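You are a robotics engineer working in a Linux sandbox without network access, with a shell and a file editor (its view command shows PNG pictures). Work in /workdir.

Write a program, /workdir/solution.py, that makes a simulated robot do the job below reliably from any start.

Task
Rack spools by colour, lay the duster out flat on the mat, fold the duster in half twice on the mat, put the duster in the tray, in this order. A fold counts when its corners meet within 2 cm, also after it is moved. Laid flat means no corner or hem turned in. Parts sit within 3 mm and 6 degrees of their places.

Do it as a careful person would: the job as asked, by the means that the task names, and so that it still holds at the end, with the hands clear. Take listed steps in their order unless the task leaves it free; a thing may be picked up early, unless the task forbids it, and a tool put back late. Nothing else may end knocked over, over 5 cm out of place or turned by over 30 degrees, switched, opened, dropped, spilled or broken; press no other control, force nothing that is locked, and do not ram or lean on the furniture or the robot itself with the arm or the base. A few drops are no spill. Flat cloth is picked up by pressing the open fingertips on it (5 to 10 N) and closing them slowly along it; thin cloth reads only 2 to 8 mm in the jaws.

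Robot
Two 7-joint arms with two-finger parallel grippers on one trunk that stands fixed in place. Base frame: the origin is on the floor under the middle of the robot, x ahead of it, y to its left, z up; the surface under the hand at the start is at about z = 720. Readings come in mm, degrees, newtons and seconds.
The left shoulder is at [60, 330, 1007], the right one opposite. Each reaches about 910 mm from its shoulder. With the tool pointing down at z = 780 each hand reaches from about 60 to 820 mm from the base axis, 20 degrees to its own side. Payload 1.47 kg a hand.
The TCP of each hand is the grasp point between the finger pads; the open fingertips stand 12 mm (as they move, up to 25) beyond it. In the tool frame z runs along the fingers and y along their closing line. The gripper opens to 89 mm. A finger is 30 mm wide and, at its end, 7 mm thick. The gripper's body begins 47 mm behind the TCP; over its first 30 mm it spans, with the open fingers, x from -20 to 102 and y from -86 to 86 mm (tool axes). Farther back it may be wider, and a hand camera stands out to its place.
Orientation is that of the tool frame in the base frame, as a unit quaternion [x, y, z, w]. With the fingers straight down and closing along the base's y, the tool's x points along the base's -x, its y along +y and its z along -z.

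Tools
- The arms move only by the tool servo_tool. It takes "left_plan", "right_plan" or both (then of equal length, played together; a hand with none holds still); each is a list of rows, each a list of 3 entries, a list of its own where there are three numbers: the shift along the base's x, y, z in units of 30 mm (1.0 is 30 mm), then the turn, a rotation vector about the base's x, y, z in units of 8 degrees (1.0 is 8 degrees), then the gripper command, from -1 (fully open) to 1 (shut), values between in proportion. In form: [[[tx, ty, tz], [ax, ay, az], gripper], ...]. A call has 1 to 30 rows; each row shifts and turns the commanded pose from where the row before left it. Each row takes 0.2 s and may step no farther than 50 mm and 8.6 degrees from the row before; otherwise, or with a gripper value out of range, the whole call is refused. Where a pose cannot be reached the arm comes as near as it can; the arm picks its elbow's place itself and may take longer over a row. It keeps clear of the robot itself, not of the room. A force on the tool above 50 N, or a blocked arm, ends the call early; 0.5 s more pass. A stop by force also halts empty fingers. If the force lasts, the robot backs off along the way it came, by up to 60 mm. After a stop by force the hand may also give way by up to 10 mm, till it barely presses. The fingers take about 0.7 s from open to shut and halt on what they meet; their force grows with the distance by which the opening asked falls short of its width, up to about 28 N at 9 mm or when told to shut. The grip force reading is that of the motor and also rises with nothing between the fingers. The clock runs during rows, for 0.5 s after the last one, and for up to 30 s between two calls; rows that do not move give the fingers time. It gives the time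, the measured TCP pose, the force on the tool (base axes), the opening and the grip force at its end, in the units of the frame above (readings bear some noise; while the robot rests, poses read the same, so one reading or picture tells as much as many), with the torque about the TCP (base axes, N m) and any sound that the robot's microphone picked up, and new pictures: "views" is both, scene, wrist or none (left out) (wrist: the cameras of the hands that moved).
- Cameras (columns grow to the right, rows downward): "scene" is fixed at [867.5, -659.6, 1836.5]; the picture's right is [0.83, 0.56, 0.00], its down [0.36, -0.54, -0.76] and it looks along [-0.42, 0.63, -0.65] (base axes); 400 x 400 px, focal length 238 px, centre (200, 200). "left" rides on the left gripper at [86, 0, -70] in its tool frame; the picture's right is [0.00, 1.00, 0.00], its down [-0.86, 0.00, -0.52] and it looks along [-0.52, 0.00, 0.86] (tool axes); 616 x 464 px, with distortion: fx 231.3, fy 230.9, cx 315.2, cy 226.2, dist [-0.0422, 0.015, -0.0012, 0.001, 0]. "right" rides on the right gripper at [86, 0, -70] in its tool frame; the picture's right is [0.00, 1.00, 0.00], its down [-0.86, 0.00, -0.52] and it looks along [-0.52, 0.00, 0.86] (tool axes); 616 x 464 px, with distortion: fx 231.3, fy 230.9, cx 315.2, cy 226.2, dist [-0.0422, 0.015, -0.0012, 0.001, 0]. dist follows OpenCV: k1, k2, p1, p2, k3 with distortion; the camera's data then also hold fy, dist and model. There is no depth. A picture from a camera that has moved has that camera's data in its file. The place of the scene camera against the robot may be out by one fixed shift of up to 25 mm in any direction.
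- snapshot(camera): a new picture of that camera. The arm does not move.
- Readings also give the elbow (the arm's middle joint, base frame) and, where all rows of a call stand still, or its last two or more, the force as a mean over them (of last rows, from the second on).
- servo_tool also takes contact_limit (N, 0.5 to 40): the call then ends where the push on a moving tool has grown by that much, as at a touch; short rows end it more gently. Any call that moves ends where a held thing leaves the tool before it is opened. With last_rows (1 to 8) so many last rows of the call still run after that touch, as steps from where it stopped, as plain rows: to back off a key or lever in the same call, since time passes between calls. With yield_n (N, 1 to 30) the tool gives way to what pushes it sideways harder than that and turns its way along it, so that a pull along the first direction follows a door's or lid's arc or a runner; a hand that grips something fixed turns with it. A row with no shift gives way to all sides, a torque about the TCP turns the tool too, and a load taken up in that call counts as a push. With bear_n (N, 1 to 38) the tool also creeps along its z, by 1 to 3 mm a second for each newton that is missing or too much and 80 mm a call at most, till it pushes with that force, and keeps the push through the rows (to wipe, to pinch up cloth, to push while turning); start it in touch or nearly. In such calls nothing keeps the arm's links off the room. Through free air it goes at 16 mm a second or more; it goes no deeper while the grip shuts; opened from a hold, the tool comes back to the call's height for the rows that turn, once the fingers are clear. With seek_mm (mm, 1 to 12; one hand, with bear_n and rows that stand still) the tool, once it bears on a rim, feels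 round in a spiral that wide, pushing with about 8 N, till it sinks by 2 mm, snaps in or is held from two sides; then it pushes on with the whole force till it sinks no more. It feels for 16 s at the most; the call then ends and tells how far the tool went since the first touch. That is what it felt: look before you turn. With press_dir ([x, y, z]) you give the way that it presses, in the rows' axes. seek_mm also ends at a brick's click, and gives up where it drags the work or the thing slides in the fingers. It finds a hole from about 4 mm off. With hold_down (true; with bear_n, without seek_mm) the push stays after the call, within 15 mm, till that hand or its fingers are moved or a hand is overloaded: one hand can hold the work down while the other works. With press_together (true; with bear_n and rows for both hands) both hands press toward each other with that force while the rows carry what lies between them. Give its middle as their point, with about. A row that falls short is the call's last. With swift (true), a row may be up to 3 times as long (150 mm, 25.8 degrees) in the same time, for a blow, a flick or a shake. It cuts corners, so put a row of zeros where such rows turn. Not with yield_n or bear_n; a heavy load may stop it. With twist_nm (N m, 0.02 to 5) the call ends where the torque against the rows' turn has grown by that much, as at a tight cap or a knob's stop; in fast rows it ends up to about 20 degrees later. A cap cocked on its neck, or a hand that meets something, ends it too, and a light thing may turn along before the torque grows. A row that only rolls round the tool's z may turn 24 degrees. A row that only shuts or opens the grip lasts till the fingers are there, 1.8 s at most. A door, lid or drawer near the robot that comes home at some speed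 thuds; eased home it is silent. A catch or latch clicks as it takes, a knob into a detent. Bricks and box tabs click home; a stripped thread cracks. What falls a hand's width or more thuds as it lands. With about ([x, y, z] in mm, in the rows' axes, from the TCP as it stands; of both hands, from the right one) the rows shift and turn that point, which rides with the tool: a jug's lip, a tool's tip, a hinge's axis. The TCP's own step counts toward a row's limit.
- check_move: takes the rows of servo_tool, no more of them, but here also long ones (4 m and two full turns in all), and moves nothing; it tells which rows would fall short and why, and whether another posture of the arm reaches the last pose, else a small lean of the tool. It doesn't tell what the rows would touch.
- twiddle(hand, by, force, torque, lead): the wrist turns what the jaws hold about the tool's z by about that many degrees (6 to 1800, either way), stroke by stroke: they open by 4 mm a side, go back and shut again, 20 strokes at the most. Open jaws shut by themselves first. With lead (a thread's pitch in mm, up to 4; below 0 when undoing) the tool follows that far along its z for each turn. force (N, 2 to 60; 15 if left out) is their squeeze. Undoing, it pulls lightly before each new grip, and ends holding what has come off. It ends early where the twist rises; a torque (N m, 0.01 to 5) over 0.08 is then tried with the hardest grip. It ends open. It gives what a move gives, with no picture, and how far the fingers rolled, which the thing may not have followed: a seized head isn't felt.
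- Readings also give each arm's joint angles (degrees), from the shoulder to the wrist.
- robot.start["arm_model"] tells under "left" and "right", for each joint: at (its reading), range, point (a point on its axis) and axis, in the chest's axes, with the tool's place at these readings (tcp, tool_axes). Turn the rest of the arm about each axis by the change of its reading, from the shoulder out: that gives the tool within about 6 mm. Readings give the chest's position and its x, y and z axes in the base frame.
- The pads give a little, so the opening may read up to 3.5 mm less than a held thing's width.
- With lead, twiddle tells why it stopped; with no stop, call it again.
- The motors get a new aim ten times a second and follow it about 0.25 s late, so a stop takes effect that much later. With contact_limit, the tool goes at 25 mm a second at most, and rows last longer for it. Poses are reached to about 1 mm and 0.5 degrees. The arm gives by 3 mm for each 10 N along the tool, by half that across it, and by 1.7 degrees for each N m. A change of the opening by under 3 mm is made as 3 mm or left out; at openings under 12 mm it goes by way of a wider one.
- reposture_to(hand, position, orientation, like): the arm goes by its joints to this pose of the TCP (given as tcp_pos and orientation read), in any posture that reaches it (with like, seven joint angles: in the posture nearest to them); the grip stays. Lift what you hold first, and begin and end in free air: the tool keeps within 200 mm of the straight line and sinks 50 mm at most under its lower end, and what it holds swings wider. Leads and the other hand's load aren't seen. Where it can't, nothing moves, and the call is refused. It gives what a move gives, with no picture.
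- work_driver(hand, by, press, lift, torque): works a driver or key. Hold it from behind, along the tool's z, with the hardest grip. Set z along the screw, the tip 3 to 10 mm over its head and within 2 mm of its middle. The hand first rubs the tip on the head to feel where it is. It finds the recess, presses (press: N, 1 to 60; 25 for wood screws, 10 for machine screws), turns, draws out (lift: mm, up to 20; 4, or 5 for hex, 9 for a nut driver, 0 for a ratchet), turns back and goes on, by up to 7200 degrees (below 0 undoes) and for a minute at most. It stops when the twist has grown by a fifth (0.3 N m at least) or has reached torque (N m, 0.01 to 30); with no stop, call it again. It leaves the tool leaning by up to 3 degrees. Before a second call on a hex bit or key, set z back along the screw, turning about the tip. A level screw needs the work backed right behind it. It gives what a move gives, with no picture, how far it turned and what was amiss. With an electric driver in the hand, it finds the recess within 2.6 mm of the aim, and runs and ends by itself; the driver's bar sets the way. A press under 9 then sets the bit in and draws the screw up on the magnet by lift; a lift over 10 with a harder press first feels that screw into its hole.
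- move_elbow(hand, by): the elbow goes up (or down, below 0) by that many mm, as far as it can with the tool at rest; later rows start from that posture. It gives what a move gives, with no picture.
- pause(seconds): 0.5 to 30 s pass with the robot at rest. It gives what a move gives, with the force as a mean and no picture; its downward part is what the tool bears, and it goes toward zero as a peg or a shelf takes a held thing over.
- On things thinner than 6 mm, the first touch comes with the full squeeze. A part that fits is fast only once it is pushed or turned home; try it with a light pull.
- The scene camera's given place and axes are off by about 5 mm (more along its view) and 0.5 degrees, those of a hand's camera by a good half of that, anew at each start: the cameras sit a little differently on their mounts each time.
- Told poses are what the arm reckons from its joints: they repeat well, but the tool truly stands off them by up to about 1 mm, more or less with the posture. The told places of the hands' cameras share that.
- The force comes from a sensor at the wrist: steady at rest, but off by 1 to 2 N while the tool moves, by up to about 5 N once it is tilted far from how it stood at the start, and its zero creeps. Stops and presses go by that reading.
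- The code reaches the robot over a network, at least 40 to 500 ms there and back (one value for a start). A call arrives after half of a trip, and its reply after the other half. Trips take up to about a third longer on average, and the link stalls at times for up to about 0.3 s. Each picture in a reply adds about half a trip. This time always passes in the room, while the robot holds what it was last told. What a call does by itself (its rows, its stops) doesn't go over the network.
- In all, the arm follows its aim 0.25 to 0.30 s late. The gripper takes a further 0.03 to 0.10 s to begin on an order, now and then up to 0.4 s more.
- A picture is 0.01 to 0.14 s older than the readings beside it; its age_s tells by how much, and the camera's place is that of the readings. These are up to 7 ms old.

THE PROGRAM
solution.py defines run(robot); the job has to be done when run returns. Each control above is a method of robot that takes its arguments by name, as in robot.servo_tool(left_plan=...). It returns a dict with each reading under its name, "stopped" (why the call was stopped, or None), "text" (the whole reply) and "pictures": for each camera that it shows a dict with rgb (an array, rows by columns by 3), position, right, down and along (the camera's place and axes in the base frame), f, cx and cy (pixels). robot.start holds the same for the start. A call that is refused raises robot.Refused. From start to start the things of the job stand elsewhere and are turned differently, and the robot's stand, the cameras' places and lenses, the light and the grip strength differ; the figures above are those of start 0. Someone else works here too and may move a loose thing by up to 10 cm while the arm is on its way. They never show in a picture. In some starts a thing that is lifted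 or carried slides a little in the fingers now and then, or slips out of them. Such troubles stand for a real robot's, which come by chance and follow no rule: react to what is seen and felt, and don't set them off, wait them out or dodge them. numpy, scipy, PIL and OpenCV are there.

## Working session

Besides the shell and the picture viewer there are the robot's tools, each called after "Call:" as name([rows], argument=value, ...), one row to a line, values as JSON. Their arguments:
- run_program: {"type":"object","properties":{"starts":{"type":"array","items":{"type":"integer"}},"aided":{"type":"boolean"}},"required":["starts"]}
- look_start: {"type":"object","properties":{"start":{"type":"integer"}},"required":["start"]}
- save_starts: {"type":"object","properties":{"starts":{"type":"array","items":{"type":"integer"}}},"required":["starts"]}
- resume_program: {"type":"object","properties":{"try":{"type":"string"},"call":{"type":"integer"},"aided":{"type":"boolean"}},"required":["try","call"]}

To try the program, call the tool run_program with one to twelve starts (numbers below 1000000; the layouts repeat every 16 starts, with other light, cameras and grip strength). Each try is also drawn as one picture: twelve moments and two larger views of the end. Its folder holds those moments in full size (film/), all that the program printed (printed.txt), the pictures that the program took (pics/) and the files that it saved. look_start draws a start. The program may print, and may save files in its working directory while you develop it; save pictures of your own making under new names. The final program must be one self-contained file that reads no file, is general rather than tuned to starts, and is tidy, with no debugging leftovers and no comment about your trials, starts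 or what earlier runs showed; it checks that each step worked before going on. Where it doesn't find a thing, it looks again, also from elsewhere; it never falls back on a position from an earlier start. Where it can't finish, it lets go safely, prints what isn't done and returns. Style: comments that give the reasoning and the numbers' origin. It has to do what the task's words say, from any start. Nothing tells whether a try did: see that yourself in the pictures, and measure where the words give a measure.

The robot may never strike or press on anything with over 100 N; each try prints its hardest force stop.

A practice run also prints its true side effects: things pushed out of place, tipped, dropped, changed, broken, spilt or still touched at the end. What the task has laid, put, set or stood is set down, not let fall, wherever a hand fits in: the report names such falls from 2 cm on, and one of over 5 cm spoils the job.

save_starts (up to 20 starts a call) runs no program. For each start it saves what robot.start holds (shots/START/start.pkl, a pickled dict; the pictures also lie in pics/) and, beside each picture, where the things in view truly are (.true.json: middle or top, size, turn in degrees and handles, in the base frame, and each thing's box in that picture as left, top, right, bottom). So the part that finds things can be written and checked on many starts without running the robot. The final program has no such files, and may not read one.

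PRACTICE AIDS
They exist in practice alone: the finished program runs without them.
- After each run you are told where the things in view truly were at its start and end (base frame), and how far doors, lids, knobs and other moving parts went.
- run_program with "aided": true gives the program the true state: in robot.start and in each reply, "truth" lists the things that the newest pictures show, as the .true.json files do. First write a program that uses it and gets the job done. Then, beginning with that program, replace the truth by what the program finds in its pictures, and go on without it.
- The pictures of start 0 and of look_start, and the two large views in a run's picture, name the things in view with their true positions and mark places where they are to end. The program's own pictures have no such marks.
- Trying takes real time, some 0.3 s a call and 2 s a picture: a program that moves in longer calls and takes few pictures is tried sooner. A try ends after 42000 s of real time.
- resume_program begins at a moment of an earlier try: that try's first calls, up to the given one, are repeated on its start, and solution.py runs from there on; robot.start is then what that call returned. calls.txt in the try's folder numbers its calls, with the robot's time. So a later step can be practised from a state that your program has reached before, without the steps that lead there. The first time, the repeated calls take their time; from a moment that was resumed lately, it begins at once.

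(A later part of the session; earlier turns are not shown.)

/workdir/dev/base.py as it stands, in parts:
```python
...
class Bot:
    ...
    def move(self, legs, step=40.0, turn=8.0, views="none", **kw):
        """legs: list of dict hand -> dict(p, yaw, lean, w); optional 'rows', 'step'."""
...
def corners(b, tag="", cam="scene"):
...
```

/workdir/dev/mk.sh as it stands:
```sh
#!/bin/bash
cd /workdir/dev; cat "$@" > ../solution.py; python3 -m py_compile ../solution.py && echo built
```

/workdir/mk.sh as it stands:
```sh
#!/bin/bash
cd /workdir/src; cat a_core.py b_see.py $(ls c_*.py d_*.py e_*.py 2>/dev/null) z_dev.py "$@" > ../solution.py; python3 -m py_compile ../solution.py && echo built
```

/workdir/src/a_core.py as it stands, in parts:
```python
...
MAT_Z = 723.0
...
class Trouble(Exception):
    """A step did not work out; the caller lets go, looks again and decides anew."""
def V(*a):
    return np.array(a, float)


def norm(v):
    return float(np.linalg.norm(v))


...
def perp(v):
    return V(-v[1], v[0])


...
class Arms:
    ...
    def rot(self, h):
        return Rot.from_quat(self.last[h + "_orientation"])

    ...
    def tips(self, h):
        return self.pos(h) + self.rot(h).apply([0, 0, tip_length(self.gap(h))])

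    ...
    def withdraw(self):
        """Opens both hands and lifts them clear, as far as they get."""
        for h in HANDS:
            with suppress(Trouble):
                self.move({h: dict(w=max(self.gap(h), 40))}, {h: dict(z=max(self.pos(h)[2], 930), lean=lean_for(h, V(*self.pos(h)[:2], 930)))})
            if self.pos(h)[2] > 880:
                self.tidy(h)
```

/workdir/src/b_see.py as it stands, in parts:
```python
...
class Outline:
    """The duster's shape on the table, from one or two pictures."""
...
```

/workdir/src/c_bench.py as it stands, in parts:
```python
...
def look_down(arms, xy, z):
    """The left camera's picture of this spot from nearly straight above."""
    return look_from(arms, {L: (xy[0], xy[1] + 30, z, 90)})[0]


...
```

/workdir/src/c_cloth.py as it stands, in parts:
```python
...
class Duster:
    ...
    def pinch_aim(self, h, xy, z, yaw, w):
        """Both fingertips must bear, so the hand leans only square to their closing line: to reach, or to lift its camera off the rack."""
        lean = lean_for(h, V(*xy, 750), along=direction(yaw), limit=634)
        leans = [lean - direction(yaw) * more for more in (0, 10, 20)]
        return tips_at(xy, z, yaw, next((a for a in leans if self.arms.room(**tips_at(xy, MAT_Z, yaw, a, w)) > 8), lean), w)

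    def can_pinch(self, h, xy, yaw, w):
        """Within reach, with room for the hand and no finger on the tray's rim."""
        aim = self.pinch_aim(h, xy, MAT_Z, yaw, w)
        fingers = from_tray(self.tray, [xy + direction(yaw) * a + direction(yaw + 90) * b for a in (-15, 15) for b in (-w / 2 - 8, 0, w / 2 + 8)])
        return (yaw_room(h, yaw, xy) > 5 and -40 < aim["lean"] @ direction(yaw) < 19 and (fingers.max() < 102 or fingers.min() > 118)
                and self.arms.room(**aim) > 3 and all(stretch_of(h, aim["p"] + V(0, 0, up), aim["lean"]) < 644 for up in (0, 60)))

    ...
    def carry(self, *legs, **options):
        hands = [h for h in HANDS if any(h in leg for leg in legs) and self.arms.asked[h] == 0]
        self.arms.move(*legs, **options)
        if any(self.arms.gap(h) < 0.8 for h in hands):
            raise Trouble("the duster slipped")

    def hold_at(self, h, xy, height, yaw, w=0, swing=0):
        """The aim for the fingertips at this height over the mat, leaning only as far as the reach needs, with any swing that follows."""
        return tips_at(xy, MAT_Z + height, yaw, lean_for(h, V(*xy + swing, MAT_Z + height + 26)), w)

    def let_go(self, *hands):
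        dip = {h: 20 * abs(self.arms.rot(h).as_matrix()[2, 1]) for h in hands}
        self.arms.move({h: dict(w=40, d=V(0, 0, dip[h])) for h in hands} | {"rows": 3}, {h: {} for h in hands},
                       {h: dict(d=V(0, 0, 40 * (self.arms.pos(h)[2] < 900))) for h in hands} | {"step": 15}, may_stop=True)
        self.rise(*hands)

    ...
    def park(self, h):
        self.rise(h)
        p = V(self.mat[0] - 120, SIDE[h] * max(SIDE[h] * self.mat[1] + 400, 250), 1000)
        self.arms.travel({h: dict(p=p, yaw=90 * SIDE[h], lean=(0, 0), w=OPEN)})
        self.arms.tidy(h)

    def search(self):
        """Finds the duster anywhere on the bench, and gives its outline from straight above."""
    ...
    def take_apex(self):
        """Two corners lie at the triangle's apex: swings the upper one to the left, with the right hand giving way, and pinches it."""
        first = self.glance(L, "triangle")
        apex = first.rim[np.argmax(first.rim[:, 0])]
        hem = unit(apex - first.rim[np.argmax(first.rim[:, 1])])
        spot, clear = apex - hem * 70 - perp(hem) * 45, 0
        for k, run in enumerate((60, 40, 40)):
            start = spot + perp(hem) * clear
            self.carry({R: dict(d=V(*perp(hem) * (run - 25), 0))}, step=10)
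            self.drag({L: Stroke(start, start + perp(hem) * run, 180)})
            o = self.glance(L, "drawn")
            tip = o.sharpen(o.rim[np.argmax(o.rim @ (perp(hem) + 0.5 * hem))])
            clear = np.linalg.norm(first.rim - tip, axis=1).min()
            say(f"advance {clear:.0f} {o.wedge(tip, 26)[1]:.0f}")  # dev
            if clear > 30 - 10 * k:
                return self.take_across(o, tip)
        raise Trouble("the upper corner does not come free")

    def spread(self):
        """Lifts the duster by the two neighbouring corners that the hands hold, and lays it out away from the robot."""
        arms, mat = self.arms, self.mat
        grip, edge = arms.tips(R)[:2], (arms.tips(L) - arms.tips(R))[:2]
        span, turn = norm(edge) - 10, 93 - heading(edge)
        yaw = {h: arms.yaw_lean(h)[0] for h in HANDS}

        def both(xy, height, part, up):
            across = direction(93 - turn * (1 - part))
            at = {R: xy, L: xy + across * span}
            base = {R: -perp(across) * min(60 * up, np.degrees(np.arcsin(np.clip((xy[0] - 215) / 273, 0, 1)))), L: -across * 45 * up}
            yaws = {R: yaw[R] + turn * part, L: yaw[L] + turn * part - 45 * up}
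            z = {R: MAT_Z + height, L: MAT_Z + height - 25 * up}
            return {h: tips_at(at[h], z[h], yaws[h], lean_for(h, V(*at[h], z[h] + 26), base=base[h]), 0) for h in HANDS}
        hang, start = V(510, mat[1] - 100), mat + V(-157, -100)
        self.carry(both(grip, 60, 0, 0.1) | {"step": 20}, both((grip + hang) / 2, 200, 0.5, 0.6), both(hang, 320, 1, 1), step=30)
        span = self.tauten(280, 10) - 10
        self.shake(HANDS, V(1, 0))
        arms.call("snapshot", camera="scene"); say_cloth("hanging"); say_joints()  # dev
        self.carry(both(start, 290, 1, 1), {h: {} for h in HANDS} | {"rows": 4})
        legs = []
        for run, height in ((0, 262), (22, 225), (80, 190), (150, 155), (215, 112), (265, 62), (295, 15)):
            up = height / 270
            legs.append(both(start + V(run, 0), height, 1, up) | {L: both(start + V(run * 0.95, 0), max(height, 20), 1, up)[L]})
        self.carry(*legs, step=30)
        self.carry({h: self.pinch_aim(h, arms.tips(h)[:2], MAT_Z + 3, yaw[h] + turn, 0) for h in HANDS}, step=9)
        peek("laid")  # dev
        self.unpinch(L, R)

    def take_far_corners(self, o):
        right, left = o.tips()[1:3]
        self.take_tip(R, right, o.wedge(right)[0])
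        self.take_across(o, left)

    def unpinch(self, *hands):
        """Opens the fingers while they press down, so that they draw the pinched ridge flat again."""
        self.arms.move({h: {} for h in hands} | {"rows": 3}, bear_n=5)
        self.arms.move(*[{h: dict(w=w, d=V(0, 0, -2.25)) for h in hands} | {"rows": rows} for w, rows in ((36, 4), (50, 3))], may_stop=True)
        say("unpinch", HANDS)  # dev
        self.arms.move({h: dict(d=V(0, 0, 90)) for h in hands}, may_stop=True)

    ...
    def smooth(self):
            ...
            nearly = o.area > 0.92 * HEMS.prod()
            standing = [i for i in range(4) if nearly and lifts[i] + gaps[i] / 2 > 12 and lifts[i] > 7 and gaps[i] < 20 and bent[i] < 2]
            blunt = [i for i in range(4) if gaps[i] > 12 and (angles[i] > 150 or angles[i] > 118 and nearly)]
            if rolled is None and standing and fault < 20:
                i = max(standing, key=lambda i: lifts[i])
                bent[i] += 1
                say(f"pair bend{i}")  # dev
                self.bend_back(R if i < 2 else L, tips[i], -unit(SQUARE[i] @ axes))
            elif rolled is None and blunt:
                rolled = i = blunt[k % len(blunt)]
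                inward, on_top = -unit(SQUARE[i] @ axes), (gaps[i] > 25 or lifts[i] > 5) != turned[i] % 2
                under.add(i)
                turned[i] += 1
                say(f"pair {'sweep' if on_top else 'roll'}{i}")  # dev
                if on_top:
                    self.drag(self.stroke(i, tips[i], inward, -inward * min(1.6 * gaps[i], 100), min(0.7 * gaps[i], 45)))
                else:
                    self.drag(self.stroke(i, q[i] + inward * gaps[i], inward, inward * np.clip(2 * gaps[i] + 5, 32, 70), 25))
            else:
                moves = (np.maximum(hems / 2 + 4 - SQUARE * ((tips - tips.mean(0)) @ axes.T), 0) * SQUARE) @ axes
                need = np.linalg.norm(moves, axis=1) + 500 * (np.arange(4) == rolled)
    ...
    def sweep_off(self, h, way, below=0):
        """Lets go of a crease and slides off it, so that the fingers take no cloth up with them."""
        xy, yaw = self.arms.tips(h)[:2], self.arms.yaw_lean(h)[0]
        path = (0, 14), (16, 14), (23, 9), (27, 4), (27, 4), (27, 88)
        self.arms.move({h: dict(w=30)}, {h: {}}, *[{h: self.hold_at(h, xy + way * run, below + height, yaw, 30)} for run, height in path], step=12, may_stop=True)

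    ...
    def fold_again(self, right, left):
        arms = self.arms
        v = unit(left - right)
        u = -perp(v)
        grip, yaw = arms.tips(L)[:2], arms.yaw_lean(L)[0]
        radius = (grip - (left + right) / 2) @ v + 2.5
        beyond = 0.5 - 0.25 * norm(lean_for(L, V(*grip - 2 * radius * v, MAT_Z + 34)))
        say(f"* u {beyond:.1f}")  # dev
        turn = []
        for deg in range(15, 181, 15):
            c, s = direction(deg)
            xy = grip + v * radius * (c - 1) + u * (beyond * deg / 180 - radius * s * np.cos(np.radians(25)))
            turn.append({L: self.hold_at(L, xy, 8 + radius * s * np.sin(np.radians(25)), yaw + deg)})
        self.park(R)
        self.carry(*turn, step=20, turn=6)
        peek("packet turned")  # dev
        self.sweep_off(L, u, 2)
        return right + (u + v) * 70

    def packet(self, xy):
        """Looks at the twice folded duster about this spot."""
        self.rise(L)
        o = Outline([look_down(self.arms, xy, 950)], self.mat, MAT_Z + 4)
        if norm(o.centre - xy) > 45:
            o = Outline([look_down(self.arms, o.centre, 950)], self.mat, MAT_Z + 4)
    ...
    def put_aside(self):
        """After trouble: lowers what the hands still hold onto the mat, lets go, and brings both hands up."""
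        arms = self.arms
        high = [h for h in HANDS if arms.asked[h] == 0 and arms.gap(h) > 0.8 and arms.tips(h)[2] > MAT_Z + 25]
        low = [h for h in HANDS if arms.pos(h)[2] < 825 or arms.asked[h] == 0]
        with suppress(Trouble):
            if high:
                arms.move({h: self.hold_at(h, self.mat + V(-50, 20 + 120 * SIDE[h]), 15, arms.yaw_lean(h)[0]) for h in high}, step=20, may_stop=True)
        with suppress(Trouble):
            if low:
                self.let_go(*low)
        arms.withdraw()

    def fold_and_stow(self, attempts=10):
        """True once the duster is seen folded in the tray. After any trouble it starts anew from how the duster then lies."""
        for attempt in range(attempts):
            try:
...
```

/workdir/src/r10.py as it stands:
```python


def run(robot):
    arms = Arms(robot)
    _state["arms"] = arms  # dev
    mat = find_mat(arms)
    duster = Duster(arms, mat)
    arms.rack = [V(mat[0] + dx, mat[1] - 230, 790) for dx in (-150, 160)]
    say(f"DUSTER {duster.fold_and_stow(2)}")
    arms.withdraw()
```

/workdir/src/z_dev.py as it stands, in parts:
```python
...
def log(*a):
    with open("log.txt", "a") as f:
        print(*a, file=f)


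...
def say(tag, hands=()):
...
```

View /workdir/dev/v/a.png

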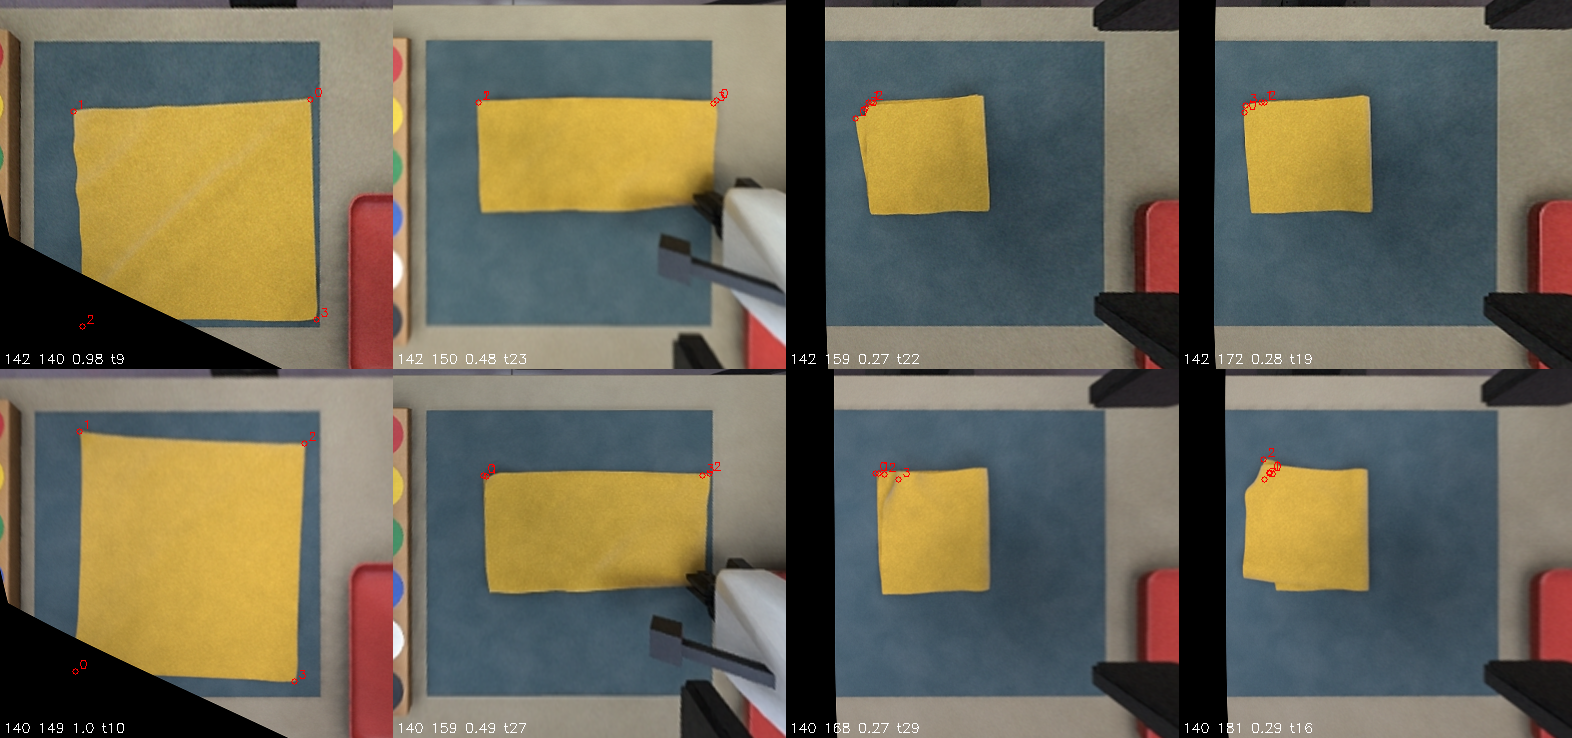

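```bash
cd /workdir && cat > dev/nr.py <<'E'
import sys,re,glob,numpy as np
for r in sys.argv[1:]:
  for d in sorted(glob.glob(f'runs/{r}_start*')):
    T=D=None;k=0
    for l in open(d+'/log.txt'):
        c=np.array(eval(l[l.index('[['):])) if '[[' in l and 'open' in l else None
        if 'triangle' in l: T=c
        if 'drawn' in l: D=c
        if 'relay' in l: T=D=None
        if 'hanging' in l: H=c
        if 'smooth 0' in l: S=c
        if 'smooth 1' in l and 'smooth 1 ' in l:
            nr=np.argmin(S[:,0]+S[:,1]); fl=(nr+2)%4; fr=min([(nr+1)%4,(nr+3)%4],key=lambda i:S[i,1]); nl=(fr+2)%4
            f=lambda c:'-' if c is None else '%d/%d'%(np.linalg.norm(c[nr]-c[fr]),np.linalg.norm(c[nr]-c[nl]))
            s=f"{d[5:8]}s{d[-3:]} tri {f(T)} {'' if T is None else T[nr]-T[fl]} z{'' if T is None else T[nr,2]-723} drawn {f(D)} hang {f(H)} NR{H[nr]-H[fr]} NL{H[nl]-H[fr]} s0 {f(S)} s1 {f(c)}"; k=1
        if 'sides' in l and k: k=0; print(re.sub(r' +',' ',s+' '+re.search(r'gaps \[.*?\]',l).group(0)).replace('[ ','['))
E
python3 dev/nr.py 138 151
```

```text
138s128 tri 223/216 [-48 -26 0] z1 drawn 223/191 hang 225/271 NR[5 4 -225] NL[-59 262 -280] s0 245/295 s1 261/297 gaps [3. 8. 3. 1.]
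138s129 tri 233/289 [8 -28 -1] z3 drawn 233/213 hang 247/277 NR[23 -5 -246] NL[-10 266 -293] s0 251/270 s1 252/273 gaps [17. 1. 3. 1.]
138s130 tri 227/214 [-79 19 0] z1 drawn 226/205 hang 251/266 NR[6 -13 -251] NL[-22 244 -316] s0 253/272 s1 283/266 gaps [1. 2. 18. 0.]
138s132 tri 243/291 [20 -9 -7] z2 drawn 243/223 hang 254/289 NR[35 -34 -250] NL[17 251 -295] s0 259/295 s1 274/296 gaps [4. 7. 1. 1.]
138s133 tri 240/275 [17 -6 -7] z4 drawn 241/195 hang 254/284 NR[66 -36 -243] NL[34 242 -296] s0 249/296 s1 275/297 gaps [4. 6. 3. 1.]
138s135 tri 256/263 [16 14 0] z2 drawn 256/217 hang 257/263 NR[6 -50 -253] NL[2 208 -305] s0 262/274 s1 282/275 gaps [1. 13. 5. 4.]
138s136 tri 248/290 [0 -31 5] z6 drawn 249/233 hang 260/283 NR[36 -22 -257] NL[5 255 -308] s0 256/296 s1 275/297 gaps [4. 2. 4. 0.]
138s137 tri 217/286 [-34 -61 0] z3 drawn 217/241 hang 236/293 NR[-23 -30 -233] NL[-8 257 -294] s0 239/280 s1 240/273 gaps [21. 2. 3. 1.]
138s138 tri 228/283 [-14 -45 9] z10 drawn 230/237 hang 255/272 NR[11 -5 -255] NL[-3 264 -299] s0 240/277 s1 257/275 gaps [9. 1. 14. 1.]
138s139 tri 259/276 [24 5 3] z5 drawn 259/213 hang 269/241 NR[25 11 -268] NL[-18 247 -292] s0 247/277 s1 257/261 gaps [21. 1. 3. 2.]
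151s140 tri 215/206 [-45 29 -1] z0 drawn 194/209 hang 226/263 NR[-27 2 -225] NL[12 257 -280] s0 216/267 s1 241/270 gaps [6. 0. 12. 0.]
151s141 tri 223/259 [-25 -15 1] z2 drawn 190/269 hang 251/292 NR[36 -25 -248] NL[5 263 -289] s0 240/298 s1 255/298 gaps [3. 8. 4. 1.]
151s142 tri 230/283 [1 -18 -11] z1 drawn 197/283 hang 235/279 NR[36 -9 -233] NL[24 264 -291] s0 246/248 s1 257/251 gaps [19. 2. 5. 0.]
151s143 tri 240/295 [15 -39 0] z1 drawn 206/294 hang 242/293 NR[2 -24 -241] NL[4 265 -290] s0 247/298 s1 273/298 gaps [3. 7. 3. 1.]
151s144 tri 247/236 [-44 -1 -7] z1 drawn 213/244 hang 257/288 NR[16 -18 -256] NL[-15 266 -293] s0 262/294 s1 272/296 gaps [3. 1. 4. 3.]
151s145 tri 203/283 [-24 -52 0] z1 drawn 168/287 hang 211/218 NR[34 44 -204] NL[-8 235 -301] s0 199/219 s1 209/223 gaps [36. 6. 9. 3.]
151s146 tri 249/290 [26 -11 -4] z1 drawn 199/290 hang 263/286 NR[21 -39 -260] NL[2 245 -289] s0 248/294 s1 267/292 gaps [3. 8. 4. 1.]
151s147 tri 264/294 [19 -13 1] z5 drawn 229/295 hang 265/295 NR[10 -15 -265] NL[-3 279 -294] s0 262/297 s1 272/298 gaps [4. 1. 4. 1.]
151s148 tri 212/280 [-40 -47 -4] z1 drawn 161/276 hang 213/277 NR[40 -5 -210] NL[-6 258 -285] s0 207/258 s1 245/279 gaps [19. 1. 4. 2.]
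151s148 tri - z drawn - hang 261/271 NR[12 11 -261] NL[-16 280 -283] s0 269/291 s1 275/295 gaps [3. 1. 2. 1.]
151s155 tri 263/292 [55 13 -4] z7 drawn 214/290 hang 248/215 NR[-15 30 -246] NL[-21 242 -282] s0 246/234 s1 237/257 gaps [27. 5. 5. 3.]
```

```bash
cd /workdir && python3 - <<'E'
p='src/c_cloth.py'; s=open(p).read()
def rep(a,b):
    global s
    assert s.count(a)==1,(s.count(a),a)
    s=s.replace(a,b)
rep("self.carry({R: dict(d=V(*perp(hem) * (run - 25), 0))}, step=10)","self.carry({R: dict(d=V(*perp(hem) * (run - 25), 0), yaw=-58)}, step=10)")
rep('''            if clear > 30 - 10 * k:
''','''            if clear > 30 - 10 * k:
                self.carry({R: dict(yaw=-80)})
''')
rep('''        self.carry({h: self.pinch_aim(h, arms.tips(h)[:2], MAT_Z + 3, yaw[h] + turn, 0) for h in HANDS}, step=9)
''','''        ends = {h: (arms.tips(h)[:2], yaw[h] + turn) for h in HANDS}
        self.carry({h: self.pinch_aim(h, xy, MAT_Z + 3, a, 0) if self.can_pinch(h, xy, a, 0) else self.hold_at(h, xy, 3, a)
                    for h, (xy, a) in ends.items()}, step=9)
''')
rep('''        self.arms.move(*[{h: dict(w=w, d=V(0, 0, -2.25)) for h in hands} | {"rows": rows} for w, rows in ((36, 4), (50, 3))], may_stop=True)
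''','''        self.arms.move(*[{h: dict(w=w, d=V(0, 0, self.dip(h, more) - 2.25)) for h in hands} | {"rows": rows} for w, more, rows in ((36, 36, 4), (50, 14, 3))], may_stop=True)
''')
rep('''    def let_go(self, *hands):
        dip = {h: 20 * abs(self.arms.rot(h).as_matrix()[2, 1]) for h in hands}
        self.arms.move({h: dict(w=40, d=V(0, 0, dip[h])) for h in hands}''','''    def dip(self, h, more):
        """How far the lower fingertip of a leaning hand sinks as the jaws open by this much more."""
        return more / 2 * abs(self.arms.rot(h).as_matrix()[2, 1])

    def let_go(self, *hands):
        self.arms.move({h: dict(w=40, d=V(0, 0, self.dip(h, 40))) for h in hands}''')
rep('''        right, left = o.tips()[1:3]
''','''        right, left = o.tips()[1:3]
        self.park(L)
''')
rep('''                self.let_go(*low)
        arms.withdraw()
''','''                self.let_go(*low)
        arms.withdraw()
        for h in (L, R, L):
            with suppress(Trouble):
                self.park(h)
''')
rep("@ v + 2.5","@ v + 1.5")
rep('''        self.sweep_off(L, u, 2)
        return right + (u + v) * 70
''','''        self.sweep_off(L, u, 2)
        o = Outline([look_down(arms, right + (u + v) * 70, 950)], self.mat, MAT_Z + 4)
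        past = ((right - o.rim[np.linalg.norm(o.rim - o.corners()[0], axis=1) < 40]) @ np.c_[u, v]).max(0)
        say(f"* past {past.round()}")  # dev
        if norm(past.clip(0)) > 14:
            raise Trouble("the second fold is askew")
        return o.centre
''')
rep('''            elif rolled is None and blunt:
                rolled = i = blunt[k % len(blunt)]
''','''            elif rolled is None and blunt:
                rolled = i = blunt[k % len(blunt)]
                if turned[i] > 2:
                    break
''')
open(p,'w').write(s)
E
sed -i 's/fold_and_stow(2)/fold_and_stow(4)/' src/r10.py && ./mk.sh r10.py && cp src/c_cloth.py dev/c_cloth_152.py
```

```text
built
```

Call:
run_program(starts=[151,152,153,154,156,157,158,161,162,163,165,166], aided=true)

```text
start 151: the program ran to its end; ended at 381 s after 161 calls; force stops 0; side effects: none; picture: runs/152_start151/film.png
truly, at the start (base frame, mm): spool middle [483.0, -452.0, 746.0], turned 108.0 degrees; spool middle [353.0, -293.0, 746.0], turned 57.0 degrees; spool middle [713.0, -294.0, 746.0], turned 6.0 degrees; spool middle [509.0, -341.0, 746.0], turned 80.0 degrees; spool middle [339.0, -384.0, 746.0], turned -34.0 degrees; spool middle [633.0, -335.0, 746.0], turned -97.0 degrees; duster middle [392.0, 336.0, 736.0], its own corners [[381.0, 451.0, 721.0], [368.0, 342.0, 721.0], [392.0, 291.0, 771.0], [406.0, 389.0, 721.0]], 31% lying open; mat top [500.0, 25.0, 723.0], turned -90.0 degrees; duster tray top [630.0, 350.0, 724.0], turned -90.0 degrees; spool rack middle [505.0, -205.0, 749.0], turned -90.0 degrees; tray middle [630.0, 350.0, 731.0], turned -90.0 degrees
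truly, at the end (base frame, mm): spool middle [483.0, -452.0, 746.0], turned 108.0 degrees; spool middle [353.0, -293.0, 746.0], turned 57.0 degrees; spool middle [713.0, -294.0, 746.0], turned 6.0 degrees; spool middle [509.0, -341.0, 746.0], turned 80.0 degrees; spool middle [339.0, -384.0, 746.0], turned -34.0 degrees; spool middle [633.0, -335.0, 746.0], turned -97.0 degrees; duster middle [633.0, 338.0, 727.0], its own corners [[576.0, 262.0, 731.0], [575.0, 262.0, 730.0], [573.0, 262.0, 729.0], [575.0, 267.0, 736.0]], 27% lying open; mat top [500.0, 25.0, 723.0], turned -90.0 degrees; duster tray top [630.0, 350.0, 724.0], turned -90.0 degrees; tray middle [630.0, 350.0, 731.0], turned -90.0 degrees; spool rack middle [505.0, -205.0, 749.0], turned -90.0 degrees; magnifying glass middle [685.0, 672.0, 729.0], turned -70.0 degrees; mug middle [815.0, 642.0, 767.0], turned -50.0 degrees

start 152: the program ran to its end; ended at 1070 s after 384 calls; force stops 0; side effects: none; picture: runs/152_start152/film.png
truly, at the start (base frame, mm): spool middle [644.0, -417.0, 746.0], turned -157.0 degrees; spool middle [454.0, -283.0, 746.0], turned 86.0 degrees; spool middle [756.0, -411.0, 746.0], turned -52.0 degrees; spool middle [586.0, -322.0, 746.0], turned -12.0 degrees; spool middle [454.0, -362.0, 746.0], turned -89.0 degrees; spool middle [745.0, -305.0, 746.0], turned 12.0 degrees; duster middle [458.0, 367.0, 737.0], its own corners [[512.0, 455.0, 721.0], [474.0, 385.0, 721.0], [469.0, 346.0, 742.0], [512.0, 395.0, 721.0]], 29% lying open; mat top [600.0, 25.0, 723.0], turned -90.0 degrees; duster tray top [730.0, 350.0, 724.0], turned -90.0 degrees; spool rack middle [605.0, -205.0, 749.0], turned -90.0 degrees
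truly, at the end (base frame, mm): spool middle [644.0, -417.0, 746.0], turned -157.0 degrees; spool middle [454.0, -283.0, 746.0], turned 86.0 degrees; spool middle [756.0, -411.0, 746.0], turned -52.0 degrees; spool middle [586.0, -322.0, 746.0], turned -12.0 degrees; spool middle [454.0, -362.0, 746.0], turned -89.0 degrees; spool middle [745.0, -305.0, 746.0], turned 12.0 degrees; duster middle [730.0, 334.0, 727.0], its own corners [[675.0, 258.0, 725.0], [677.0, 260.0, 728.0], [673.0, 256.0, 726.0], [676.0, 256.0, 726.0]], 26% lying open; mat top [600.0, 25.0, 723.0], turned -90.0 degrees; duster tray top [730.0, 350.0, 724.0], turned -90.0 degrees; tray middle [730.0, 350.0, 731.0], turned -90.0 degrees; spool rack middle [605.0, -205.0, 749.0], turned -90.0 degrees; magnifying glass middle [785.0, 672.0, 729.0], turned -70.0 degrees; mug middle [915.0, 642.0, 767.0], turned -50.0 degrees

start 153: the program ran to its end; ended at 440 s after 181 calls; force stops 0; side effects: none; picture: runs/152_start153/film.png
truly, at the start (base frame, mm): spool middle [570.0, -417.0, 746.0], turned -19.0 degrees; spool middle [474.0, -346.0, 746.0], turned -55.0 degrees; spool middle [717.0, -467.0, 746.0], turned -45.0 degrees; spool middle [600.0, -326.0, 746.0], turned -2.0 degrees; spool middle [454.0, -445.0, 746.0], turned 10.0 degrees; spool middle [667.0, -346.0, 746.0], turned 19.0 degrees; duster middle [468.0, 258.0, 735.0], its own corners [[476.0, 380.0, 721.0], [443.0, 270.0, 721.0], [436.0, 210.0, 731.0], [517.0, 299.0, 721.0]], 33% lying open; mat top [600.0, -25.0, 723.0], turned -90.0 degrees; duster tray top [730.0, 300.0, 724.0], turned -90.0 degrees; spool rack middle [605.0, -255.0, 749.0], turned -90.0 degrees
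truly, at the end (base frame, mm): spool middle [570.0, -417.0, 746.0], turned -19.0 degrees; spool middle [474.0, -346.0, 746.0], turned -55.0 degrees; spool middle [717.0, -467.0, 746.0], turned -45.0 degrees; spool middle [600.0, -326.0, 746.0], turned -2.0 degrees; spool middle [454.0, -445.0, 746.0], turned 10.0 degrees; spool middle [667.0, -346.0, 746.0], turned 19.0 degrees; duster middle [730.0, 287.0, 727.0], its own corners [[669.0, 214.0, 725.0], [675.0, 213.0, 730.0], [675.0, 210.0, 729.0], [668.0, 213.0, 725.0]], 27% lying open; mat top [600.0, -25.0, 723.0], turned -90.0 degrees; duster tray top [730.0, 300.0, 724.0], turned -90.0 degrees; tray middle [730.0, 300.0, 731.0], turned -90.0 degrees; spool rack middle [605.0, -255.0, 749.0], turned -90.0 degrees; magnifying glass middle [785.0, 622.0, 729.0], turned -70.0 degrees

start 154: the program ran to its end; ended at 575 s after 217 calls; force stops 0; side effects: none; picture: runs/152_start154/film.png
truly, at the start (base frame, mm): spool middle [609.0, -655.0, 746.0], turned 136.0 degrees; spool middle [555.0, -522.0, 746.0], turned 24.0 degrees; spool middle [749.0, -522.0, 746.0], turned -54.0 degrees; spool middle [621.0, -441.0, 746.0], turned -47.0 degrees; spool middle [431.0, -492.0, 746.0], turned 68.0 degrees; spool middle [746.0, -436.0, 746.0], turned -6.0 degrees; duster middle [477.0, 170.0, 737.0], its own corners [[490.0, 282.0, 721.0], [451.0, 180.0, 721.0], [462.0, 145.0, 766.0], [538.0, 214.0, 721.0]], 27% lying open; mat top [600.0, -125.0, 723.0], turned -90.0 degrees; duster tray top [730.0, 200.0, 724.0], turned -90.0 degrees
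truly, at the end (base frame, mm): spool middle [609.0, -655.0, 746.0], turned 136.0 degrees; spool middle [555.0, -522.0, 746.0], turned 24.0 degrees; spool middle [749.0, -522.0, 746.0], turned -54.0 degrees; spool middle [621.0, -441.0, 746.0], turned -47.0 degrees; spool middle [431.0, -492.0, 746.0], turned 68.0 degrees; spool middle [746.0, -436.0, 746.0], turned -6.0 degrees; duster middle [722.0, 192.0, 727.0], its own corners [[656.0, 122.0, 727.0], [654.0, 124.0, 726.0], [654.0, 127.0, 725.0], [658.0, 126.0, 728.0]], 26% lying open; mat top [600.0, -125.0, 723.0], turned -90.0 degrees; duster tray top [730.0, 200.0, 724.0], turned -90.0 degrees; tray middle [730.0, 200.0, 731.0], turned -90.0 degrees; spool rack middle [605.0, -355.0, 749.0], turned -90.0 degrees; magnifying glass middle [785.0, 522.0, 729.0], turned -70.0 degrees; mug middle [915.0, 492.0, 767.0], turned -50.0 degrees

start 156: the program ran to its end; ended at 721 s after 301 calls; force stops 0; side effects: none; picture: runs/152_start156/film.png
truly, at the start (base frame, mm): spool middle [524.0, -502.0, 746.0], turned 170.0 degrees; spool middle [422.0, -362.0, 746.0], turned 12.0 degrees; spool middle [653.0, -490.0, 746.0], turned 109.0 degrees; spool middle [504.0, -366.0, 746.0], turned -61.0 degrees; spool middle [428.0, -486.0, 746.0], turned 125.0 degrees; spool middle [584.0, -378.0, 746.0], turned 11.0 degrees; duster middle [454.0, 280.0, 735.0], its own corners [[513.0, 380.0, 721.0], [459.0, 303.0, 721.0], [409.0, 265.0, 746.0], [532.0, 311.0, 721.0]], 30% lying open; mat top [600.0, -25.0, 723.0], turned -90.0 degrees; duster tray top [730.0, 300.0, 724.0], turned -90.0 degrees; tray middle [730.0, 300.0, 731.0], turned -90.0 degrees; spool rack middle [605.0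, -255.0, 749.0], turned -90.0 degrees
truly, at the end (base frame, mm): spool middle [524.0, -502.0, 746.0], turned 170.0 degrees; spool middle [422.0, -362.0, 746.0], turned 12.0 degrees; spool middle [653.0, -490.0, 746.0], turned 109.0 degrees; spool middle [504.0, -366.0, 746.0], turned -61.0 degrees; spool middle [428.0, -486.0, 746.0], turned 125.0 degrees; spool middle [584.0, -378.0, 746.0], turned 11.0 degrees; duster middle [717.0, 300.0, 727.0], its own corners [[646.0, 236.0, 731.0], [647.0, 234.0, 730.0], [648.0, 236.0, 726.0], [648.0, 236.0, 725.0]], 27% lying open; mat top [600.0, -25.0, 723.0], turned -90.0 degrees; duster tray top [730.0, 300.0, 724.0], turned -90.0 degrees; tray middle [730.0, 300.0, 731.0], turned -90.0 degrees; spool rack middle [605.0, -255.0, 749.0], turned -90.0 degrees; magnifying glass middle [785.0, 622.0, 729.0], turned -70.0 degrees; mug middle [915.0, 592.0, 767.0], turned -50.0 degrees

start 157: the program ran to its end; ended at 1261 s after 534 calls; force stops 0; side effects: none; picture: runs/152_start157/film.png
truly, at the start (base frame, mm): spool middle [540.0, -363.0, 746.0], turned 7.0 degrees; spool middle [358.0, -316.0, 746.0], turned 118.0 degrees; spool middle [572.0, -438.0, 746.0], turned -66.0 degrees; spool middle [498.0, -274.0, 746.0], turned -142.0 degrees; spool middle [447.0, -437.0, 746.0], turned -47.0 degrees; spool middle [586.0, -250.0, 746.0], turned 7.0 degrees; duster middle [414.0, 389.0, 736.0], its own corners [[478.0, 479.0, 721.0], [427.0, 399.0, 721.0], [417.0, 363.0, 734.0], [473.0, 433.0, 721.0]], 29% lying open; mat top [550.0, 75.0, 723.0], turned -90.0 degrees; duster tray top [680.0, 400.0, 724.0], turned -90.0 degrees; spool rack middle [555.0, -155.0, 749.0], turned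 -90.0 degrees; tray middle [680.0, 400.0, 731.0], turned -90.0 degrees
truly, at the end (base frame, mm): spool middle [540.0, -363.0, 746.0], turned 7.0 degrees; spool middle [358.0, -316.0, 746.0], turned 118.0 degrees; spool middle [572.0, -438.0, 746.0], turned -66.0 degrees; spool middle [498.0, -274.0, 746.0], turned -142.0 degrees; spool middle [447.0, -437.0, 746.0], turned -47.0 degrees; spool middle [586.0, -250.0, 746.0], turned 7.0 degrees; duster middle [558.0, 86.0, 725.0], its own corners [[674.0, 208.0, 724.0], [423.0, 226.0, 724.0], [405.0, -51.0, 724.0], [674.0, 7.0, 724.0]], 91% lying open; mat top [550.0, 75.0, 723.0], turned -90.0 degrees; duster tray top [680.0, 400.0, 724.0], turned -90.0 degrees; spool rack middle [555.0, -155.0, 749.0], turned -90.0 degrees; tray middle [680.0, 400.0, 731.0], turned -90.0 degrees; short divider middle [510.0, 823.0, 737.0], turned 0.0 degrees

start 158: the program ran to its end; ended at 1085 s after 365 calls; force stops 0; side effects: none; picture: runs/152_start158/film.png
truly, at the start (base frame, mm): spool middle [627.0, -548.0, 746.0], turned 79.0 degrees; spool middle [446.0, -415.0, 746.0], turned 162.0 degrees; spool middle [702.0, -487.0, 746.0], turned 165.0 degrees; spool middle [541.0, -431.0, 746.0], turned -19.0 degrees; spool middle [522.0, -529.0, 746.0], turned -68.0 degrees; spool middle [669.0, -396.0, 746.0], turned 56.0 degrees; duster middle [467.0, 296.0, 738.0], its own corners [[511.0, 394.0, 721.0], [449.0, 295.0, 721.0], [495.0, 272.0, 721.0], [494.0, 350.0, 722.0]], 27% lying open; mat top [600.0, -75.0, 723.0], turned -90.0 degrees; duster tray top [730.0, 250.0, 724.0], turned -90.0 degrees; spool rack middle [605.0, -305.0, 749.0], turned -90.0 degrees; tray middle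 [730.0, 250.0, 731.0], turned -90.0 degrees
truly, at the end (base frame, mm): spool middle [627.0, -548.0, 746.0], turned 79.0 degrees; spool middle [446.0, -415.0, 746.0], turned 162.0 degrees; spool middle [702.0, -487.0, 746.0], turned 165.0 degrees; spool middle [541.0, -431.0, 746.0], turned -19.0 degrees; spool middle [522.0, -529.0, 746.0], turned -68.0 degrees; spool middle [669.0, -396.0, 746.0], turned 56.0 degrees; duster middle [722.0, 248.0, 729.0], its own corners [[657.0, 178.0, 730.0], [653.0, 179.0, 725.0], [654.0, 182.0, 735.0], [656.0, 218.0, 727.0]], 26% lying open; mat top [600.0, -75.0, 723.0], turned -90.0 degrees; duster tray top [730.0, 250.0, 724.0], turned -90.0 degrees; tray middle [730.0, 250.0, 731.0], turned -90.0 degrees; spool rack middle [605.0, -305.0, 749.0], turned -90.0 degrees

start 161: the program ran to its end; ended at 389 s after 137 calls; force stops 0; side effects: none; picture: runs/152_start161/film.png
truly, at the start (base frame, mm): spool middle [497.0, -447.0, 746.0], turned 165.0 degrees; spool middle [385.0, -355.0, 746.0], turned -16.0 degrees; spool middle [783.0, -370.0, 746.0], turned -13.0 degrees; spool middle [495.0, -372.0, 746.0], turned -16.0 degrees; spool middle [385.0, -494.0, 746.0], turned 31.0 degrees; spool middle [656.0, -367.0, 746.0], turned 25.0 degrees; duster middle [410.0, 348.0, 737.0], its own corners [[468.0, 441.0, 721.0], [402.0, 365.0, 721.0], [420.0, 306.0, 767.0], [471.0, 401.0, 721.0]], 31% lying open; mat top [550.0, -25.0, 723.0], turned -90.0 degrees; duster tray top [680.0, 300.0, 724.0], turned -90.0 degrees; spool rack middle [555.0, -255.0, 749.0], turned -90.0 degrees; tray middle [680.0, 300.0, 731.0], turned -90.0 degrees
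truly, at the end (base frame, mm): spool middle [497.0, -447.0, 746.0], turned 165.0 degrees; spool middle [385.0, -355.0, 746.0], turned -16.0 degrees; spool middle [783.0, -370.0, 746.0], turned -13.0 degrees; spool middle [495.0, -372.0, 746.0], turned -16.0 degrees; spool middle [385.0, -494.0, 746.0], turned 31.0 degrees; spool middle [656.0, -367.0, 746.0], turned 25.0 degrees; duster middle [679.0, 286.0, 727.0], its own corners [[618.0, 211.0, 728.0], [617.0, 213.0, 726.0], [615.0, 213.0, 725.0], [618.0, 216.0, 733.0]], 26% lying open; mat top [550.0, -25.0, 723.0], turned -90.0 degrees; duster tray top [680.0, 300.0, 724.0], turned -90.0 degrees; tray middle [680.0, 300.0, 731.0], turned -90.0 degrees; spool rack middle [555.0, -255.0, 749.0], turned -90.0 degrees; magnifying glass middle [735.0, 622.0, 729.0], turned -70.0 degrees; mug middle [865.0, 592.0, 767.0], turned -50.0 degrees

start 162: the program ran to its end; ended at 1218 s after 410 calls; force stops 0; side effects: none; picture: runs/152_start162/film.png
truly, at the start (base frame, mm): spool middle [562.0, -565.0, 746.0], turned 124.0 degrees; spool middle [540.0, -404.0, 746.0], turned 77.0 degrees; spool middle [751.0, -514.0, 746.0], turned 25.0 degrees; spool middle [634.0, -402.0, 746.0], turned 117.0 degrees; spool middle [551.0, -484.0, 746.0], turned 31.0 degrees; spool middle [758.0, -404.0, 746.0], turned -158.0 degrees; duster middle [507.0, 302.0, 739.0], its own corners [[547.0, 394.0, 721.0], [494.0, 308.0, 721.0], [549.0, 285.0, 727.0], [549.0, 359.0, 721.0]], 28% lying open; mat top [650.0, -75.0, 723.0], turned -90.0 degrees; duster tray top [780.0, 250.0, 724.0], turned -90.0 degrees; spool rack middle [655.0, -305.0, 749.0], turned -90.0 degrees
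truly, at the end (base frame, mm): spool middle [562.0, -565.0, 746.0], turned 124.0 degrees; spool middle [540.0, -404.0, 746.0], turned 77.0 degrees; spool middle [751.0, -514.0, 746.0], turned 25.0 degrees; spool middle [634.0, -402.0, 746.0], turned 117.0 degrees; spool middle [551.0, -484.0, 746.0], turned 31.0 degrees; spool middle [758.0, -404.0, 746.0], turned -158.0 degrees; duster middle [784.0, 241.0, 728.0], its own corners [[733.0, 159.0, 726.0], [732.0, 161.0, 725.0], [729.0, 162.0, 725.0], [733.0, 167.0, 741.0]], 26% lying open; mat top [650.0, -75.0, 723.0], turned -90.0 degrees; duster tray top [778.0, 252.0, 724.0], turned -89.0 degrees; tray middle [778.0, 252.0, 731.0], turned -89.0 degrees; spool rack middle [655.0, -305.0, 749.0], turned -90.0 degrees; magnifying glass middle [835.0, 572.0, 729.0], turned -70.0 degrees; mug middle [965.0, 542.0, 767.0], turned -50.0 degrees

start 163: the program ran to its end; ended at 360 s after 153 calls; force stops 0; side effects: none; picture: runs/152_start163/film.png
truly, at the start (base frame, mm): spool middle [563.0, -403.0, 746.0], turned -93.0 degrees; spool middle [347.0, -368.0, 746.0], turned 15.0 degrees; spool middle [748.0, -323.0, 746.0], turned -6.0 degrees; spool middle [472.0, -347.0, 746.0], turned -165.0 degrees; spool middle [420.0, -489.0, 746.0], turned -128.0 degrees; spool middle [665.0, -339.0, 746.0], turned 116.0 degrees; duster middle [406.0, 361.0, 737.0], its own corners [[440.0, 469.0, 721.0], [406.0, 383.0, 720.0], [395.0, 326.0, 755.0], [460.0, 416.0, 721.0]], 24% lying open; mat top [500.0, -25.0, 723.0], turned -90.0 degrees; duster tray top [630.0, 300.0, 724.0], turned -90.0 degrees; spool rack middle [505.0, -255.0, 749.0], turned -90.0 degrees; tray middle [630.0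, 300.0, 731.0], turned -90.0 degrees
truly, at the end (base frame, mm): spool middle [563.0, -403.0, 746.0], turned -93.0 degrees; spool middle [347.0, -368.0, 746.0], turned 15.0 degrees; spool middle [748.0, -323.0, 746.0], turned -6.0 degrees; spool middle [472.0, -347.0, 746.0], turned -165.0 degrees; spool middle [420.0, -489.0, 746.0], turned -128.0 degrees; spool middle [665.0, -339.0, 746.0], turned 116.0 degrees; duster middle [629.0, 298.0, 728.0], its own corners [[565.0, 229.0, 732.0], [565.0, 235.0, 733.0], [559.0, 226.0, 725.0], [561.0, 229.0, 726.0]], 26% lying open; mat top [500.0, -25.0, 723.0], turned -90.0 degrees; duster tray top [630.0, 300.0, 724.0], turned -90.0 degrees; tray middle [630.0, 300.0, 731.0], turned -90.0 degrees; spool rack middle [505.0, -255.0, 749.0], turned -90.0 degrees; magnifying glass middle [685.0, 622.0, 729.0], turned -70.0 degrees; mug middle [815.0, 592.0, 767.0], turned -50.0 degrees

start 165: the program ran to its end; ended at 386 s after 135 calls; force stops 0; side effects: none; picture: runs/152_start165/film.png
truly, at the start (base frame, mm): spool middle [522.0, -315.0, 746.0], turned -111.0 degrees; spool middle [424.0, -279.0, 746.0], turned -122.0 degrees; spool middle [685.0, -358.0, 746.0], turned -49.0 degrees; spool middle [543.0, -240.0, 746.0], turned 153.0 degrees; spool middle [435.0, -370.0, 746.0], turned -135.0 degrees; spool middle [701.0, -268.0, 746.0], turned 61.0 degrees; duster middle [481.0, 428.0, 734.0], its own corners [[506.0, 545.0, 721.0], [475.0, 458.0, 720.0], [448.0, 404.0, 741.0], [557.0, 490.0, 721.0]], 31% lying open; mat top [600.0, 75.0, 723.0], turned -90.0 degrees; duster tray top [730.0, 400.0, 724.0], turned -90.0 degrees; blue shorts middle [604.0, -698.0, 740.0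], its own corners (two of the hem, then the upper outer ends) [[666.0, -774.0, 751.0], [566.0, -705.0, 721.0], [669.0, -686.0, 722.0], [642.0, -793.0, 730.0]], the middle of its top edge [714.0, -754.0, 723.0], 25% lying open
truly, at the end (base frame, mm): spool middle [522.0, -315.0, 746.0], turned -111.0 degrees; spool middle [424.0, -279.0, 746.0], turned -122.0 degrees; spool middle [685.0, -358.0, 746.0], turned -49.0 degrees; spool middle [543.0, -240.0, 746.0], turned 153.0 degrees; spool middle [435.0, -370.0, 746.0], turned -135.0 degrees; spool middle [701.0, -268.0, 746.0], turned 61.0 degrees; duster middle [731.0, 383.0, 727.0], its own corners [[678.0, 303.0, 727.0], [674.0, 306.0, 725.0], [673.0, 306.0, 725.0], [677.0, 307.0, 728.0]], 27% lying open; mat top [600.0, 75.0, 723.0], turned -90.0 degrees; duster tray top [730.0, 400.0, 724.0], turned -90.0 degrees; tray middle [730.0, 400.0, 731.0], turned -90.0 degrees; spool rack middle [605.0, -155.0, 749.0], turned -90.0 degrees; magnifying glass middle [785.0, 722.0, 729.0], turned -70.0 degrees; mug middle [915.0, 692.0, 767.0], turned -50.0 degrees

start 166: the program ran to its end; ended at 436 s after 160 calls; force stops 0; side effects: none; picture: runs/152_start166/film.png
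truly, at the start (base frame, mm): spool middle [538.0, -297.0, 746.0], turned 76.0 degrees; spool middle [386.0, -131.0, 746.0], turned 117.0 degrees; spool middle [701.0, -138.0, 746.0], turned -4.0 degrees; spool middle [538.0, -93.0, 746.0], turned -4.0 degrees; spool middle [434.0, -238.0, 746.0], turned 172.0 degrees; spool middle [615.0, -104.0, 746.0], turned -5.0 degrees; duster middle [411.0, 517.0, 736.0], its own corners [[448.0, 635.0, 721.0], [405.0, 545.0, 721.0], [372.0, 500.0, 722.0], [468.0, 520.0, 721.0]], 27% lying open; mat top [550.0, 225.0, 723.0], turned -90.0 degrees; duster tray top [680.0, 550.0, 724.0], turned -90.0 degrees; spool rack middle [555.0, -5.0, 749.0], turned -90.0 degrees
truly, at the end (base frame, mm): spool middle [538.0, -297.0, 746.0], turned 76.0 degrees; spool middle [386.0, -131.0, 746.0], turned 117.0 degrees; spool middle [701.0, -138.0, 746.0], turned -4.0 degrees; spool middle [538.0, -93.0, 746.0], turned -4.0 degrees; spool middle [434.0, -238.0, 746.0], turned 172.0 degrees; spool middle [615.0, -104.0, 746.0], turned -5.0 degrees; duster middle [701.0, 537.0, 729.0], its own corners [[638.0, 457.0, 733.0], [633.0, 460.0, 734.0], [630.0, 461.0, 727.0], [720.0, 490.0, 732.0]], 26% lying open; mat top [550.0, 225.0, 723.0], turned -90.0 degrees; duster tray top [680.0, 550.0, 724.0], turned -90.0 degrees; tray middle [680.0, 550.0, 731.0], turned -90.0 degrees; magnifying glass middle [735.0, 872.0, 729.0], turned -70.0 degrees; mug middle [865.0, 842.0, 767.0], turned -50.0 degrees; spool rack middle [555.0, -5.0, 749.0], turned -90.0 degrees; blue shorts middle [554.0, -548.0, 740.0], its own corners (two of the hem, then the upper outer ends) [[616.0, -624.0, 751.0], [516.0, -555.0, 721.0], [619.0, -536.0, 722.0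], [592.0, -643.0, 730.0]], the middle of its top edge [664.0, -604.0, 723.0], 25% lying open
```

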